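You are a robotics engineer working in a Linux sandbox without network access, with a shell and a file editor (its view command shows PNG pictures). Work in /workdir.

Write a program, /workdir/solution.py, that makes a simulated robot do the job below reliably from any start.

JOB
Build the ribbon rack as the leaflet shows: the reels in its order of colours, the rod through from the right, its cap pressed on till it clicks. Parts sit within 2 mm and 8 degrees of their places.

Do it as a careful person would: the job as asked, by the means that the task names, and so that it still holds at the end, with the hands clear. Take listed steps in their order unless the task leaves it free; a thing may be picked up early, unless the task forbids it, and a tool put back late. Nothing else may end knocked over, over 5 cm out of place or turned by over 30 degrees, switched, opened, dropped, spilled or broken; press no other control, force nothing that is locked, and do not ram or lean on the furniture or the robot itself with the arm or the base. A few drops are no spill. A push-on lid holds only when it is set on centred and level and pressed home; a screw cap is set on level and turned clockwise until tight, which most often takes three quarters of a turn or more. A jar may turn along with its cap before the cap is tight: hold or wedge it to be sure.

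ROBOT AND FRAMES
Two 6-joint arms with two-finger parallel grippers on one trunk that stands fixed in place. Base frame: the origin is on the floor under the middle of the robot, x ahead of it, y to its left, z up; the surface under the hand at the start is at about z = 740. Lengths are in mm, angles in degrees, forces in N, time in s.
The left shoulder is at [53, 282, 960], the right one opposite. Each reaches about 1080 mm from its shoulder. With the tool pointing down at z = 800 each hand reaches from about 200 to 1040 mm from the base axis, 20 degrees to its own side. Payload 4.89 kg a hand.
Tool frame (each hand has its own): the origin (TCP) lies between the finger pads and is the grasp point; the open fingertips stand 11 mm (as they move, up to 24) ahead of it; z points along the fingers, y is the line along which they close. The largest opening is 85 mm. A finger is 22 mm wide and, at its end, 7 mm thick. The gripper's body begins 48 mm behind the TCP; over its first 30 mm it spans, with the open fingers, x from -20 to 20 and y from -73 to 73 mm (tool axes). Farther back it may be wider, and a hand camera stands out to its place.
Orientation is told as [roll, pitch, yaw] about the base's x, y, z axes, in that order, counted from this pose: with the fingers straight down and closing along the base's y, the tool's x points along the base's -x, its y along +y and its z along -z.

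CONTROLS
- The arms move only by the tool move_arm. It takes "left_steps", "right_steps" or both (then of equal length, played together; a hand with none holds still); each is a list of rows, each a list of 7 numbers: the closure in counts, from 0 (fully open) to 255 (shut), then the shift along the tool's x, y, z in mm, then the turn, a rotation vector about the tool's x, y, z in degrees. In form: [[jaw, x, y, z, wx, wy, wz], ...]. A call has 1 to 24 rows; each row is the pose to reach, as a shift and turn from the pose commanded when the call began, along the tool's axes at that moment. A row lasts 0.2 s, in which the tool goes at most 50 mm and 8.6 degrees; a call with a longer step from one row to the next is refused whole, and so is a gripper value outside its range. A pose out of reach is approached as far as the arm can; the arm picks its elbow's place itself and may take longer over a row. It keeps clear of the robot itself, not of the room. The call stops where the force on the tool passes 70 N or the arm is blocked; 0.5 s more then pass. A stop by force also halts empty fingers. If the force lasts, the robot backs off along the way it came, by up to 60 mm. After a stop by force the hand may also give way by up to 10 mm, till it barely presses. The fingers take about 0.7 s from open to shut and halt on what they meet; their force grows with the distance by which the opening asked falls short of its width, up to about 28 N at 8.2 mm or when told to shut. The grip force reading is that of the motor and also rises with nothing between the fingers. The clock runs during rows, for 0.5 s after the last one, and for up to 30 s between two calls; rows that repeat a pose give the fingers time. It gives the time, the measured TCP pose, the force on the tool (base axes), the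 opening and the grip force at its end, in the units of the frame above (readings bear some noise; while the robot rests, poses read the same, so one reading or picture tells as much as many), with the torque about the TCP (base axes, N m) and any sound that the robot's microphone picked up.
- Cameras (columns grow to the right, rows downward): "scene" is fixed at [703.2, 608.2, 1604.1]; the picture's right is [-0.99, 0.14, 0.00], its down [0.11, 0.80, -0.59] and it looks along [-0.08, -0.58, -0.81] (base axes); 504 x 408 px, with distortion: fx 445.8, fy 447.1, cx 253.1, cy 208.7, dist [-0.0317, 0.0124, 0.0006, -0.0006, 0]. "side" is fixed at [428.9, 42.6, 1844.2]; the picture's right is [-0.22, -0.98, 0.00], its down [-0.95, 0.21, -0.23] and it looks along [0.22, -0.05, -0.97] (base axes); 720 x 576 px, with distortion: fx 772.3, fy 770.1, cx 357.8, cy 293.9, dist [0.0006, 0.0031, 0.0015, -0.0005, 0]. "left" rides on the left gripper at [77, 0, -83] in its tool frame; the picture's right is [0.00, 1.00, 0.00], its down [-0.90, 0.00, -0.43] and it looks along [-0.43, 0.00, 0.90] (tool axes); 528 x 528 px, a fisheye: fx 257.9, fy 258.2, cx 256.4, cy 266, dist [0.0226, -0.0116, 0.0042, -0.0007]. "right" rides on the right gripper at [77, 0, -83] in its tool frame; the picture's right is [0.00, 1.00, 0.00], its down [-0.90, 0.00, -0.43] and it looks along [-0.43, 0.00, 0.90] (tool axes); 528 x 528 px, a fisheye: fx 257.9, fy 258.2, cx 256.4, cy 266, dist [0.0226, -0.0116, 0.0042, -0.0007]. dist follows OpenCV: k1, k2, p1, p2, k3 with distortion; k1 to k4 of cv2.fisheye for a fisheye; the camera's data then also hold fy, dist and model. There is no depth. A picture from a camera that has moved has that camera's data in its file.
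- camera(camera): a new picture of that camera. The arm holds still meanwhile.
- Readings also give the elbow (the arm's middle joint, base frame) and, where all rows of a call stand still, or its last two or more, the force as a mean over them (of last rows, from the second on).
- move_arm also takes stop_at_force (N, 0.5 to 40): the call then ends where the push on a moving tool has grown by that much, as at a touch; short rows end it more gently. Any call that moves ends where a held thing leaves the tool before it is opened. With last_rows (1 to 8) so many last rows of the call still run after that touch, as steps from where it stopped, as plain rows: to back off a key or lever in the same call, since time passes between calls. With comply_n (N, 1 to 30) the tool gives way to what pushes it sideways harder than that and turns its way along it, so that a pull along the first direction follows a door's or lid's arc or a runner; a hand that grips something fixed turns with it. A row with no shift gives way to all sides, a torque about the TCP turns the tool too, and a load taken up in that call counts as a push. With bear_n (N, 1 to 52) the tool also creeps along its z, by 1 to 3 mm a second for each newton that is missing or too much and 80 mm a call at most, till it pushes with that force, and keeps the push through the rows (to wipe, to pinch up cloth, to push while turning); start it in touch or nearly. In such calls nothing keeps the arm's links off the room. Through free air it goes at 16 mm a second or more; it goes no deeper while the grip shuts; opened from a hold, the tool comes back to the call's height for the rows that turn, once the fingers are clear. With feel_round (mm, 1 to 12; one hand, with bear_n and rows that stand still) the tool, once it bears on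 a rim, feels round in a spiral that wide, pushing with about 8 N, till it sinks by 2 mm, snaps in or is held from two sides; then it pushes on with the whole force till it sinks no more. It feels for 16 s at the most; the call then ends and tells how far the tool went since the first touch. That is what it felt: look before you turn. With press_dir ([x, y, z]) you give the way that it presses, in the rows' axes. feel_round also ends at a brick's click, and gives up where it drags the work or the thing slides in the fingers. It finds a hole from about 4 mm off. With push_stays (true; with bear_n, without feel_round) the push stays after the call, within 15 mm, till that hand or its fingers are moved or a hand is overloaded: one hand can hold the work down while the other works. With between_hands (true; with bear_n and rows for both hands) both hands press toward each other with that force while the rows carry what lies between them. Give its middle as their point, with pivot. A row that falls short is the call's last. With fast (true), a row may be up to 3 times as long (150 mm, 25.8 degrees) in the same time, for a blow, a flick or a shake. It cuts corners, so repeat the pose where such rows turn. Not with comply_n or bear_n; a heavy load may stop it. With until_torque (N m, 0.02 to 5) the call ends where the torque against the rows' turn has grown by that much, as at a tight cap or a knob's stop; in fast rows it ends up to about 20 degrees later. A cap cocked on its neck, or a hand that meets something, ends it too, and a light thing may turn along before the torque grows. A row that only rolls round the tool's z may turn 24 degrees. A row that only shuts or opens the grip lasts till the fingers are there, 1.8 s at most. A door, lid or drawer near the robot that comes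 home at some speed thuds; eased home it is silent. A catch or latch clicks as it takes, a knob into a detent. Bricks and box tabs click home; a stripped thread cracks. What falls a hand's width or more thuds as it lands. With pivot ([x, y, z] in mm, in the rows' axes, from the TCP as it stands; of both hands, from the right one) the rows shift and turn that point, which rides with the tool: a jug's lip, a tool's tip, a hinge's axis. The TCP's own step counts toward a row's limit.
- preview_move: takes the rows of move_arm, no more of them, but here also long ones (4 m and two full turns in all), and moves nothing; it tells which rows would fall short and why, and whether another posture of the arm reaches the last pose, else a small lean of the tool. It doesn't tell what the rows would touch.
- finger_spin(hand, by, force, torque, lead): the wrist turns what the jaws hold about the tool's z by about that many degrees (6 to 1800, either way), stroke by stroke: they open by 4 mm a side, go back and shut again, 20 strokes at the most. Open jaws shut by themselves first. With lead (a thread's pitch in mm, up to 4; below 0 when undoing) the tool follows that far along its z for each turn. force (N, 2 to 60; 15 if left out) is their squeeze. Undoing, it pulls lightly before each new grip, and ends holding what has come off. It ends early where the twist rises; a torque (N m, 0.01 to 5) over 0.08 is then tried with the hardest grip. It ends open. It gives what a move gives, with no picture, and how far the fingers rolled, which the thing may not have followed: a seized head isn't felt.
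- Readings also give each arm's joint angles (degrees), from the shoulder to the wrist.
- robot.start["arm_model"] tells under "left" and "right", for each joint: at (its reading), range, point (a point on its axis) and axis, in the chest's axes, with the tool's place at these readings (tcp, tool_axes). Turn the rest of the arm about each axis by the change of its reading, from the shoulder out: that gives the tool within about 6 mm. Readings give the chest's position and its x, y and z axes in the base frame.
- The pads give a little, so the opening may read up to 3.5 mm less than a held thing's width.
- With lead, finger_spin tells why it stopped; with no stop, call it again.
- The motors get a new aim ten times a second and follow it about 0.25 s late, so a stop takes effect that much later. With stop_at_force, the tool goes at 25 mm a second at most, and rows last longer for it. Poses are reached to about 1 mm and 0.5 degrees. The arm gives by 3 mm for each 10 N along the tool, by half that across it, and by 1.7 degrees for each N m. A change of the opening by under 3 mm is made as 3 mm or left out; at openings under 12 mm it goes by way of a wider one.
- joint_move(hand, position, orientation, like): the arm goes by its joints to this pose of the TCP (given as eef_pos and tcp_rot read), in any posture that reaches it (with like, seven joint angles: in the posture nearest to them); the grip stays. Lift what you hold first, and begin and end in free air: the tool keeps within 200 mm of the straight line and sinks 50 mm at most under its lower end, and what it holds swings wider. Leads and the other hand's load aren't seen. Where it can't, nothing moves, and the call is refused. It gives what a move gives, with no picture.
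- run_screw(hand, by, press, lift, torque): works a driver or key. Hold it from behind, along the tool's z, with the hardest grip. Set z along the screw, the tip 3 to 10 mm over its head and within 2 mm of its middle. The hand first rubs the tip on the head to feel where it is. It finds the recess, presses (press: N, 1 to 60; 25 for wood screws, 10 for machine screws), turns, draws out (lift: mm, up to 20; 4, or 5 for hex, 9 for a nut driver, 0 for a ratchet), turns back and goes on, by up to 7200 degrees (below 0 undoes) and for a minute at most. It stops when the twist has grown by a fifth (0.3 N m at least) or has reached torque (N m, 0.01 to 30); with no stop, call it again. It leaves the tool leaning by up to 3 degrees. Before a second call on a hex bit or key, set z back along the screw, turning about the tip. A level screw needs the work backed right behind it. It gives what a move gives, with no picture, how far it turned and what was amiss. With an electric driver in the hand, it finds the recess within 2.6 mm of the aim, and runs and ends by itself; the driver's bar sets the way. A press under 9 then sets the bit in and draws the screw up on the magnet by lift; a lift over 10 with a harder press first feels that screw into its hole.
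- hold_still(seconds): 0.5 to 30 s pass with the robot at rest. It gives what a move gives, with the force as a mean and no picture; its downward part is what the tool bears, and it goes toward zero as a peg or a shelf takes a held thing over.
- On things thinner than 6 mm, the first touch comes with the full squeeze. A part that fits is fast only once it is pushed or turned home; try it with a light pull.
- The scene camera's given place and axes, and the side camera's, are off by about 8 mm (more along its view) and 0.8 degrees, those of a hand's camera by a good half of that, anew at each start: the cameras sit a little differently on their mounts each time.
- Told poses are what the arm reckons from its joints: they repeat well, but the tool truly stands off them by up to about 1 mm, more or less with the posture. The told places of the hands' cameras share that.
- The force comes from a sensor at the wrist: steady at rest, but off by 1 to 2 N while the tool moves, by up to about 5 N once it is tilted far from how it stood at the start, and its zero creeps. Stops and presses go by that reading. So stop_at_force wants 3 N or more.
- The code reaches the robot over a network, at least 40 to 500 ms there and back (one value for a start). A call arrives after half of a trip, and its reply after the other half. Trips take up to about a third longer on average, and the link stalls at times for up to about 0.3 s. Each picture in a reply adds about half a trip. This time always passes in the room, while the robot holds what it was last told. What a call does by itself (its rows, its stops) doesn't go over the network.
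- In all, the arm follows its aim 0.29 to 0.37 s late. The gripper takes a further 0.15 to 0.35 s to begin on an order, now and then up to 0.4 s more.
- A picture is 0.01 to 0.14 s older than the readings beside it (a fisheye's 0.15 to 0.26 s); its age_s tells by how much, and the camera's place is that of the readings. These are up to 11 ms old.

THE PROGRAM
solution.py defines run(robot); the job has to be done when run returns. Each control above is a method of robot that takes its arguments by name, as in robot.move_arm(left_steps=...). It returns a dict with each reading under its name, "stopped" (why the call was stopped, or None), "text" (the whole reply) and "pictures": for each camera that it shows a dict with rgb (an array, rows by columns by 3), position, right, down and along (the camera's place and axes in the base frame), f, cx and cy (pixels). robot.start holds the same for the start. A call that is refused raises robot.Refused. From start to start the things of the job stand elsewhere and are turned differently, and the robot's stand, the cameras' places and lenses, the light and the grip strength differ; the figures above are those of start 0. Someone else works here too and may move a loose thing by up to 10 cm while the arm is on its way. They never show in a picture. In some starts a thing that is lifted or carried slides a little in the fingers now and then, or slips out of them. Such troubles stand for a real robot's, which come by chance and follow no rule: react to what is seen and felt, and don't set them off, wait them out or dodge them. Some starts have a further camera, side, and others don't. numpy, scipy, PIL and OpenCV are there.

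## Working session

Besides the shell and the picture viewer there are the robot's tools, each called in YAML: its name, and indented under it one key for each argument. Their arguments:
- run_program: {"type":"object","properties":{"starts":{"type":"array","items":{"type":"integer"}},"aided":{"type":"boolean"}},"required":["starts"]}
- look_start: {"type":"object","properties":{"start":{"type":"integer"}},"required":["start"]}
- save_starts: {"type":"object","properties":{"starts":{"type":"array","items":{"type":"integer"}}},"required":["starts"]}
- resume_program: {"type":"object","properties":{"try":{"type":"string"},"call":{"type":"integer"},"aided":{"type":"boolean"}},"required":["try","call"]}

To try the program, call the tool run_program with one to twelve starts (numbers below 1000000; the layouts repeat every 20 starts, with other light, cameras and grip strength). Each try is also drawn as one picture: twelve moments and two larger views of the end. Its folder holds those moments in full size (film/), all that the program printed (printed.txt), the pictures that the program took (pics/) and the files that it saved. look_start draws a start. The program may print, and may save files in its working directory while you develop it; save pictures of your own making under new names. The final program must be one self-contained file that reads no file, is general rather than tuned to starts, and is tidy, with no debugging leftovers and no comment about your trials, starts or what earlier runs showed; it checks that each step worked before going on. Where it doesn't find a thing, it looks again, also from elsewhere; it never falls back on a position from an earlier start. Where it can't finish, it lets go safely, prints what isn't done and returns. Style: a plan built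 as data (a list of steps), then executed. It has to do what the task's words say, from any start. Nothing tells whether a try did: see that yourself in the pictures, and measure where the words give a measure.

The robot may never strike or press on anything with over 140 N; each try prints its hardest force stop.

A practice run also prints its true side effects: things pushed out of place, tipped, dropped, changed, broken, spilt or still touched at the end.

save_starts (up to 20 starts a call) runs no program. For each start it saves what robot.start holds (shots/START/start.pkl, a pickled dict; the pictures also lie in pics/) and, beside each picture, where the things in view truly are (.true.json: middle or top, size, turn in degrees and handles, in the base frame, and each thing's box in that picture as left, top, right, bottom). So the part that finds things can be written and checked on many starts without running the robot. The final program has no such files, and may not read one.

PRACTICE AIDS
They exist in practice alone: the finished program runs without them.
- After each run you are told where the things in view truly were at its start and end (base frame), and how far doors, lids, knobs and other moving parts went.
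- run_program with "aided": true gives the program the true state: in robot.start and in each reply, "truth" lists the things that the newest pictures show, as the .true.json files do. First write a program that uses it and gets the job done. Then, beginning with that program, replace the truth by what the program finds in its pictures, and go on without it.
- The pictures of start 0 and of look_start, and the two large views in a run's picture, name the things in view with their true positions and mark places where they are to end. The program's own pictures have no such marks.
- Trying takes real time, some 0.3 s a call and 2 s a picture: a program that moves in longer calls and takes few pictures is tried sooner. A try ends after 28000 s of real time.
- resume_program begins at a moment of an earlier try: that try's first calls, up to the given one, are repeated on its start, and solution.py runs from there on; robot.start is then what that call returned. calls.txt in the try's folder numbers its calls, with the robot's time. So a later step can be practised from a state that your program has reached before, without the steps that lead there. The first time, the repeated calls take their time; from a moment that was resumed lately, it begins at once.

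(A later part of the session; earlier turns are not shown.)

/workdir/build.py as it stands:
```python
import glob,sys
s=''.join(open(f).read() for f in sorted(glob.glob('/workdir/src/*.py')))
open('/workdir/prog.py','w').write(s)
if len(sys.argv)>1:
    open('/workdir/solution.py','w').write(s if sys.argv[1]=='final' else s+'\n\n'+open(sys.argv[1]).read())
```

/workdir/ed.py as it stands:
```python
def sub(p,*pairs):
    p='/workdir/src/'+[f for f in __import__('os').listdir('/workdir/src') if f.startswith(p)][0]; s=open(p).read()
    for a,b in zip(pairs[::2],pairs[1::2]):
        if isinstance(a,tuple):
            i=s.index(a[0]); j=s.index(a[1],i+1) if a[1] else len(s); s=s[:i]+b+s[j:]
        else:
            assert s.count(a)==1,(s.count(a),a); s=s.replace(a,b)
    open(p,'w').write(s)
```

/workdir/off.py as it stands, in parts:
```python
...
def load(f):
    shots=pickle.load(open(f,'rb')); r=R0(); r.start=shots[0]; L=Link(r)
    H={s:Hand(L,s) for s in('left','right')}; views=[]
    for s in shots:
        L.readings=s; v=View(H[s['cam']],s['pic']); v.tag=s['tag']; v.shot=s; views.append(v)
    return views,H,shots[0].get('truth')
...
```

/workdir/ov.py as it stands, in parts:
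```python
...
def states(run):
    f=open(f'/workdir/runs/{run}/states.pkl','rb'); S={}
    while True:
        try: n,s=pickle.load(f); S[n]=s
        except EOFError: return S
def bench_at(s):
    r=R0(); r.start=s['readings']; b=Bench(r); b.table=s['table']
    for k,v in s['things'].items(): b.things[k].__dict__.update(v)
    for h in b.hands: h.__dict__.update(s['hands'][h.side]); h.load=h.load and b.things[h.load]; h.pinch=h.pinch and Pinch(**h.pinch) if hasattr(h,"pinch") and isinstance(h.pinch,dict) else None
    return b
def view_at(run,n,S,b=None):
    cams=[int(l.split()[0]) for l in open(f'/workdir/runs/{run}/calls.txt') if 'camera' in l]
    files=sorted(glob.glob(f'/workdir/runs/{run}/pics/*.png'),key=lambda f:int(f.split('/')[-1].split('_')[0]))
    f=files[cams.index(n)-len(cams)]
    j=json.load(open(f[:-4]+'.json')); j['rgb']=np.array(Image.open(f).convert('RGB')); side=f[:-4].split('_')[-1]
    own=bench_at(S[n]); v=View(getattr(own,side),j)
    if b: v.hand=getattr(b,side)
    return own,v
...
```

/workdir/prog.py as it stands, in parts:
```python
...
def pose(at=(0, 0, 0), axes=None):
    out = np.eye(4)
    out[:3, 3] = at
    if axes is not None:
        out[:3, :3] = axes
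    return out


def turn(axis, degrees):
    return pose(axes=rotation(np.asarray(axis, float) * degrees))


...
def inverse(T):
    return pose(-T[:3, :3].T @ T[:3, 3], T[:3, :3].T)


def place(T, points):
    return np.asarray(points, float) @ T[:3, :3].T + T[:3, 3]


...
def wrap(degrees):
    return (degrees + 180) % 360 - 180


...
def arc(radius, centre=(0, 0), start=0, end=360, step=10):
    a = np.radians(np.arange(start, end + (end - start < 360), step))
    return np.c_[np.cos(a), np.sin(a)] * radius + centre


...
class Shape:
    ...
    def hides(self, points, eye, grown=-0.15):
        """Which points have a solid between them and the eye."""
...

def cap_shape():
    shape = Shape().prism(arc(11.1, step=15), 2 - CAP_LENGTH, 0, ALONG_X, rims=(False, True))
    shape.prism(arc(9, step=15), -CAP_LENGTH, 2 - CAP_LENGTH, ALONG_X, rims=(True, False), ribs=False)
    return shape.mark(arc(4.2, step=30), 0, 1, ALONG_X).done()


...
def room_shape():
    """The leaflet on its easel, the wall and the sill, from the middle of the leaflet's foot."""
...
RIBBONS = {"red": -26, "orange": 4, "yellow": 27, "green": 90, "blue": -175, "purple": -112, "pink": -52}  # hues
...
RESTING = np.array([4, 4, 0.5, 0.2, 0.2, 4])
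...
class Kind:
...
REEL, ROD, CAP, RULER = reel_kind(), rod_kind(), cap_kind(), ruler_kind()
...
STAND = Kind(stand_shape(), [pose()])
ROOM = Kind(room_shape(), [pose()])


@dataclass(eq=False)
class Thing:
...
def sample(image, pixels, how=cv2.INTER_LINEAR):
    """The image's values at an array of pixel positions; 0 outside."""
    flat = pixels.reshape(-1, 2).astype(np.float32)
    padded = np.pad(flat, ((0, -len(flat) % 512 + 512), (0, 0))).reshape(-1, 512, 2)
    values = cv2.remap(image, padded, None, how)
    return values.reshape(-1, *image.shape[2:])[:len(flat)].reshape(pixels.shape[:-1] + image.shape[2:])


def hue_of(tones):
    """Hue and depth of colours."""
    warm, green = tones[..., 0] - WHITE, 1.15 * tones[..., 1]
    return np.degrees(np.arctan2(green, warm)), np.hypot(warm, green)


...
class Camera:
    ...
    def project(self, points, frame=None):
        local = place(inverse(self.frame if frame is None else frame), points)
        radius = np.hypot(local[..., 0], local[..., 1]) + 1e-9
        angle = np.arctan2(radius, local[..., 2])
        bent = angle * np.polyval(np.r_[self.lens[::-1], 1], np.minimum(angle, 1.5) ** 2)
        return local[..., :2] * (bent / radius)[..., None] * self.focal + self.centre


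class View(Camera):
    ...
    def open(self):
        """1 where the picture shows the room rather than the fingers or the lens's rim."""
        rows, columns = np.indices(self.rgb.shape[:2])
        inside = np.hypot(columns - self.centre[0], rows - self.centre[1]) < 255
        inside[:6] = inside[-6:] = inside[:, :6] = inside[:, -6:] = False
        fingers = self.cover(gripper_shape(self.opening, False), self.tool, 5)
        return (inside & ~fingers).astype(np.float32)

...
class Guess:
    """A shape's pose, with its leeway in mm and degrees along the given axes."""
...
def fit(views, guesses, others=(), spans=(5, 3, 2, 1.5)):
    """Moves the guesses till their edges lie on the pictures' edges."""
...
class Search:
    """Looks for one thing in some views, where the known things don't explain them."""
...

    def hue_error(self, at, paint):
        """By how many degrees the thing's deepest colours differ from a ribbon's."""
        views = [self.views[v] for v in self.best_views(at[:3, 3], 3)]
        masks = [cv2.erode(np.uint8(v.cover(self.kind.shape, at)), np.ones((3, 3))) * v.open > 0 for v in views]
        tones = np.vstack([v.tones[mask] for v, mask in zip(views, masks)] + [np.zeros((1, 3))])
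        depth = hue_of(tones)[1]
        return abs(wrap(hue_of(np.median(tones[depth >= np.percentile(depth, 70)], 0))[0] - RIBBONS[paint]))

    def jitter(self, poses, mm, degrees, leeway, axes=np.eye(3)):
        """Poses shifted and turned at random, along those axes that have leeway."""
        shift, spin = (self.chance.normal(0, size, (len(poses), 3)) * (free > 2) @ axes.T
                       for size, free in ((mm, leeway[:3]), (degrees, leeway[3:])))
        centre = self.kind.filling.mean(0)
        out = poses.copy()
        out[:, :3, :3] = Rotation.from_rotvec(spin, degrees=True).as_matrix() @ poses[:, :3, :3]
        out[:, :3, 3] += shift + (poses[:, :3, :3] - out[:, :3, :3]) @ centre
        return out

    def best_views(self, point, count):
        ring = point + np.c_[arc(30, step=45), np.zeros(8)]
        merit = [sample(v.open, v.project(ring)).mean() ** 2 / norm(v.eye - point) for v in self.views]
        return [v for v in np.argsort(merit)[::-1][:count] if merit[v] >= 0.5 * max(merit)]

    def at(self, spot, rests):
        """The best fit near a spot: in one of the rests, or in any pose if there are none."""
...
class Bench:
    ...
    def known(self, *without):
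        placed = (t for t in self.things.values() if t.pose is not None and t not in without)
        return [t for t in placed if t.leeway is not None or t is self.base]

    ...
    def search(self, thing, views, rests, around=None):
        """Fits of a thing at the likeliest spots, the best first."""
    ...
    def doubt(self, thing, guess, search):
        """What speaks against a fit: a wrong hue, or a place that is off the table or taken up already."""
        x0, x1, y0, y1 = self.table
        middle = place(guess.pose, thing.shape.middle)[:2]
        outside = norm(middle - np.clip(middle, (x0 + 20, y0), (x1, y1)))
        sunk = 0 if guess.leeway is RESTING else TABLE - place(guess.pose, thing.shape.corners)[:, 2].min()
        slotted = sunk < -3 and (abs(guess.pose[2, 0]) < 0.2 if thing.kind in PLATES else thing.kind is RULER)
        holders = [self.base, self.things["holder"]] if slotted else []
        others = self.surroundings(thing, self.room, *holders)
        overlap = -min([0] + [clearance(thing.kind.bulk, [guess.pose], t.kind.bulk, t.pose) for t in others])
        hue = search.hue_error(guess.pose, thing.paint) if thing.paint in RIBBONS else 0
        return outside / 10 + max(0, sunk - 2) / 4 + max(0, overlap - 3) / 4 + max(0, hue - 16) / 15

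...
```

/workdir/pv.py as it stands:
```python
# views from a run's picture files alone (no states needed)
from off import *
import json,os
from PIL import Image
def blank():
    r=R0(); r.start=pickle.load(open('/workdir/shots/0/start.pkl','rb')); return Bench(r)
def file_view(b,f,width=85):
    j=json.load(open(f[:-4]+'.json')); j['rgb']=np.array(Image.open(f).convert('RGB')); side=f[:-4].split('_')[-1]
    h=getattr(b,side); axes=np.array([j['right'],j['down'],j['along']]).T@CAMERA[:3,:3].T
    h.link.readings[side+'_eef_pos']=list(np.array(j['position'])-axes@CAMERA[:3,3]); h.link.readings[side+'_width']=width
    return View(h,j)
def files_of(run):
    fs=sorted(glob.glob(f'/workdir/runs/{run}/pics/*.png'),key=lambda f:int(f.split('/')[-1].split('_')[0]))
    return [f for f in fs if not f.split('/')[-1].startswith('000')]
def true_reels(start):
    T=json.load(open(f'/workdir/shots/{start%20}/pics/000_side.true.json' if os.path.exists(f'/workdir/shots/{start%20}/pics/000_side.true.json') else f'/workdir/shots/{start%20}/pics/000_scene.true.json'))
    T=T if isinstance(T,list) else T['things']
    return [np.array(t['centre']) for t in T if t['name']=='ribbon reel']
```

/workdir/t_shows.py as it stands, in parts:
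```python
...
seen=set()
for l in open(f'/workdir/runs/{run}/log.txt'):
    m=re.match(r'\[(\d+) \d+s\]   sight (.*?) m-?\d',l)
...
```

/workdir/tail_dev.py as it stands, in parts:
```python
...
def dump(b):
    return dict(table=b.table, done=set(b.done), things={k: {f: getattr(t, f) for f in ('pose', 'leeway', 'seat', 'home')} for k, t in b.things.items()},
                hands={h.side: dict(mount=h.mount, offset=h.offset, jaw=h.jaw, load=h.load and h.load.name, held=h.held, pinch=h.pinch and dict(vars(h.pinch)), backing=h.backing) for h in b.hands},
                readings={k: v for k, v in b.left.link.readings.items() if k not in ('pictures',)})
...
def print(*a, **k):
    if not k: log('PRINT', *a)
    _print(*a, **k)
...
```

```bash
cd /workdir && export OMP_NUM_THREADS=1 OPENBLAS_NUM_THREADS=1 && python3 - <<'EOF'
from ed import sub
sub('20','''def cap_shape():''','''def reel_skin():
    """Points on a reel's ribbon and on the coloured parts of its faces."""
    rings = [(25.7, x) for x in (-6, -3, 0, 3, 6)] + list(itertools.product((15, 19, 23), (-11.1, 11.1)))
    return np.array([(x, *point) for radius, x in rings for point in arc(radius)])


def cap_shape():''',
'''ROOM = Kind(room_shape(), [pose()])
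''','''ROOM = Kind(room_shape(), [pose()])
REEL_SKIN = reel_skin()
''')
sub('30',('''    def hue_error(self, at, paint):''','''    def jitter('''),'''    def hue(self, at):
        """The hue of a reel's deepest colours, leaving out what is hidden or overexposed."""
        tones = [np.zeros((1, 3))]
        for view in (self.views[v] for v in self.best_views(at[:3, 3], 3)):
            points = place(at, REEL_SKIN)
            for shape, where in [(REEL.shape, at)] + self.others:
                back = inverse(where)
                points = points[~shape.hides(place(back, points), place(back, view.eye))]
            pixels = view.project(points)
            sound = (sample(view.rgb, pixels).max(1) < 245) & (sample(view.open, pixels) > 0.9)
            tones.append(sample(view.tones, pixels)[sound])
        tones = np.vstack(tones)
        depth = hue_of(tones)[1]
        return hue_of(np.median(tones[depth >= np.percentile(depth, 60)], 0))[0]

''')
sub('50','''search.hue_error(guess.pose, thing.paint) if''','''abs(wrap(search.hue(guess.pose) - RIBBONS[thing.paint])) if''')
EOF
python3 build.py; cat > t_hue0.py <<'EOF'
from pv import *
from ov import states,bench_at,view_at
import re
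D={}
runs=sorted(os.path.basename(r) for r in glob.glob('runs/0*') if re.match('0(13|15|16|18|19|25|29)',os.path.basename(r)))[int(sys.argv[1])::2]
def S_(views,others=()):
    s=Search(Thing('reel',REEL),[],[]); s.views=views; s.others=list(others); return s
for run in runs:
    start=int(run.split('start')[1]); fs=files_of(run)
    if len(fs)<9: continue
    try:
        b=blank(); V=[file_view(b,f) for f in fs[:8]]; rack=None
        try: S=states(run)
        except Exception: S=None
        if S and max(S)>60:
            L=open(f'runs/{run}/log.txt').read(); n=int(re.search(r'\[(\d+) \d+s\] STEP standing',L)[1]); s=bench_at(S[n])
            for h,o in zip(b.hands,s.hands): h.mount,h.offset=o.mount,o.offset
            P=[min((t.pose for t in s.things.values() if t.kind is REEL),key=lambda p:norm(p[:3,3]-q)) for q in true_reels(start)]
            m=re.search(r'\[(\d+) \d+s\] STEP the check before the rod',L)
            if m:
                ns=[int(x) for x in re.findall(r'\[(\d+) \d+s\]   sight base',L[m.end():])[:3]]
                cams=[int(l.split()[0]) for l in open(f'runs/{run}/calls.txt') if 'camera' in l]; n=ns[1]; n0=cams[cams.index(n)-1]
                r,v=view_at(run,n,S); _,v0=view_at(run,n0,S)
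                rack=[S_([v0,v],[(t.shape,t.pose) for t in r.known()]).hue(r.things[f'{c} reel'].pose) for c in RIBBONS]
        else:
            P=[]
            for p in true_reels(start):
                g=Guess(REEL.shape,pose(p)@turn(Y,-90),RESTING); fit([V[i] for i in S_(V).best_views(p,3)],[g],[],(6,4,2)); P.append(g.pose)
        D[run]=[S_(V).hue(p) for p in P],rack
    except Exception as e: print(run,repr(e))
pickle.dump(D,open(f'v/hue{sys.argv[1]}.pkl','wb')); print(len(D))
EOF
cat > t_hue1.py <<'EOF'
from off import *
D={**pickle.load(open('v/hue0.pkl','rb')),**pickle.load(open('v/hue1.pkl','rb'))}
H=np.array(list(RIBBONS.values()))
for k,w in enumerate(('survey','rack')):
    runs=[r for r in D if D[r][k] is not None]
    hue=np.array([D[r][k] for r in runs]); e=wrap(hue-H)
    bad=[r for r,h in zip(runs,hue) if (linear_sum_assignment(wrap(h[None]-H[:,None])**2)[1]!=range(7)).any()]
    h=H+e
    print(w,len(runs),'bad',bad,'gaps',[int((h[:,a]-h[:,b]).min()) for a,b in((1,0),(2,1),(0,6),(6,5),(5,4),(3,2))])
    print('   err',' '.join(f'{c[:3]} {e[:,i].min():.0f}..{np.median(e[:,i]):.0f}..{e[:,i].max():.0f}' for i,c in enumerate(RIBBONS)))
    for i in np.argsort(-np.abs(e).max(1))[:4]: print('    ',runs[i],e[i].round())
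EOF
(python3 t_hue0.py 0 > o1 2>&1 & python3 t_hue0.py 1 > o2 2>&1; wait); tail -n 4 o1; tail -n 4 o2; python3 t_hue1.py
```

```text
32
32
survey 64 bad ['015_start97'] gaps [23, 16, 10, -44, 45, 60]
   err red -18..-1..0 ora -13..-2..2 yel -8..-4..0 gre -7..1..7 blu -3..-1..4 pur -16..-1..6 pin -115..-4..11
     015_start97 [  -6.   -8.   -8.    6.    3.  -11. -115.]
     029_start200 [ -3.  -1.  -1.   6.  -2.   0. -20.]
     018_start107 [-18. -13.  -8.   7.   2. -15. -19.]
     015_start92 [ -1.  -8.  -5.   1.  -0. -16. -16.]
rack 39 bad ['015_start92', '016_start99', '019_start113', '013_start84', '016_start90'] gaps [29, 8, -7, 66, 61, 65]
   err red -2..-1..0 ora -1..2..4 yel -11..-5..-3 gre -1..3..7 blu -6..-3..3 pur -2..1..7 pin 8..17..34
     016_start99 [  0.   4. -10.  -1.  -3.   2.  34.]
     013_start84 [-1.  3. -3.  4. -2.  2. 30.]
     016_start90 [ -1.   3. -11.  -1.  -4.   2.  29.]
     019_start113 [-1.  2. -7.  5. -3.  1. 26.]
```

```bash
cd /workdir && wc -l src/*.py && ls
```

```text
    29 src/00_head.py
   209 src/10_geometry.py
   281 src/20_parts.py
   454 src/30_vision.py
   161 src/40_arm.py
   270 src/50_bench.py
   128 src/60_grips.py
   245 src/70_handling.py
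   334 src/80_steps.py
    78 src/90_plan.py
  2189 total
__pycache__
build.py
cfg.json
cr.py
dev.py
e1.py
ed.py
ends.py
fit2.py
fit3.py
fit_base.py
geo.py
lib0.py
mont.py
mx.py
o1
o2
off.py
ov.py
pics
prog.py
pv.py
rp.py
runs
shots
sm.py
solution.py
solution_029.py
sq.py
src
src_018
src_019
src_025
start0
t1.py
t2.py
t3.py
t_all.py
t_base.py
t_bias.py
t_case.py
t_col.py
t_grip.py
t_hue0.py
t_hue1.py
t_ik.py
t_land.py
t_land1.py
t_mem.py
t_neg.py
t_plan.py
t_rod.py
t_shows.py
t_z.py
tail_dev.py
tail_probe.py
tail_survey.py
tr.py
v
xb.npy
xb2.npy
```

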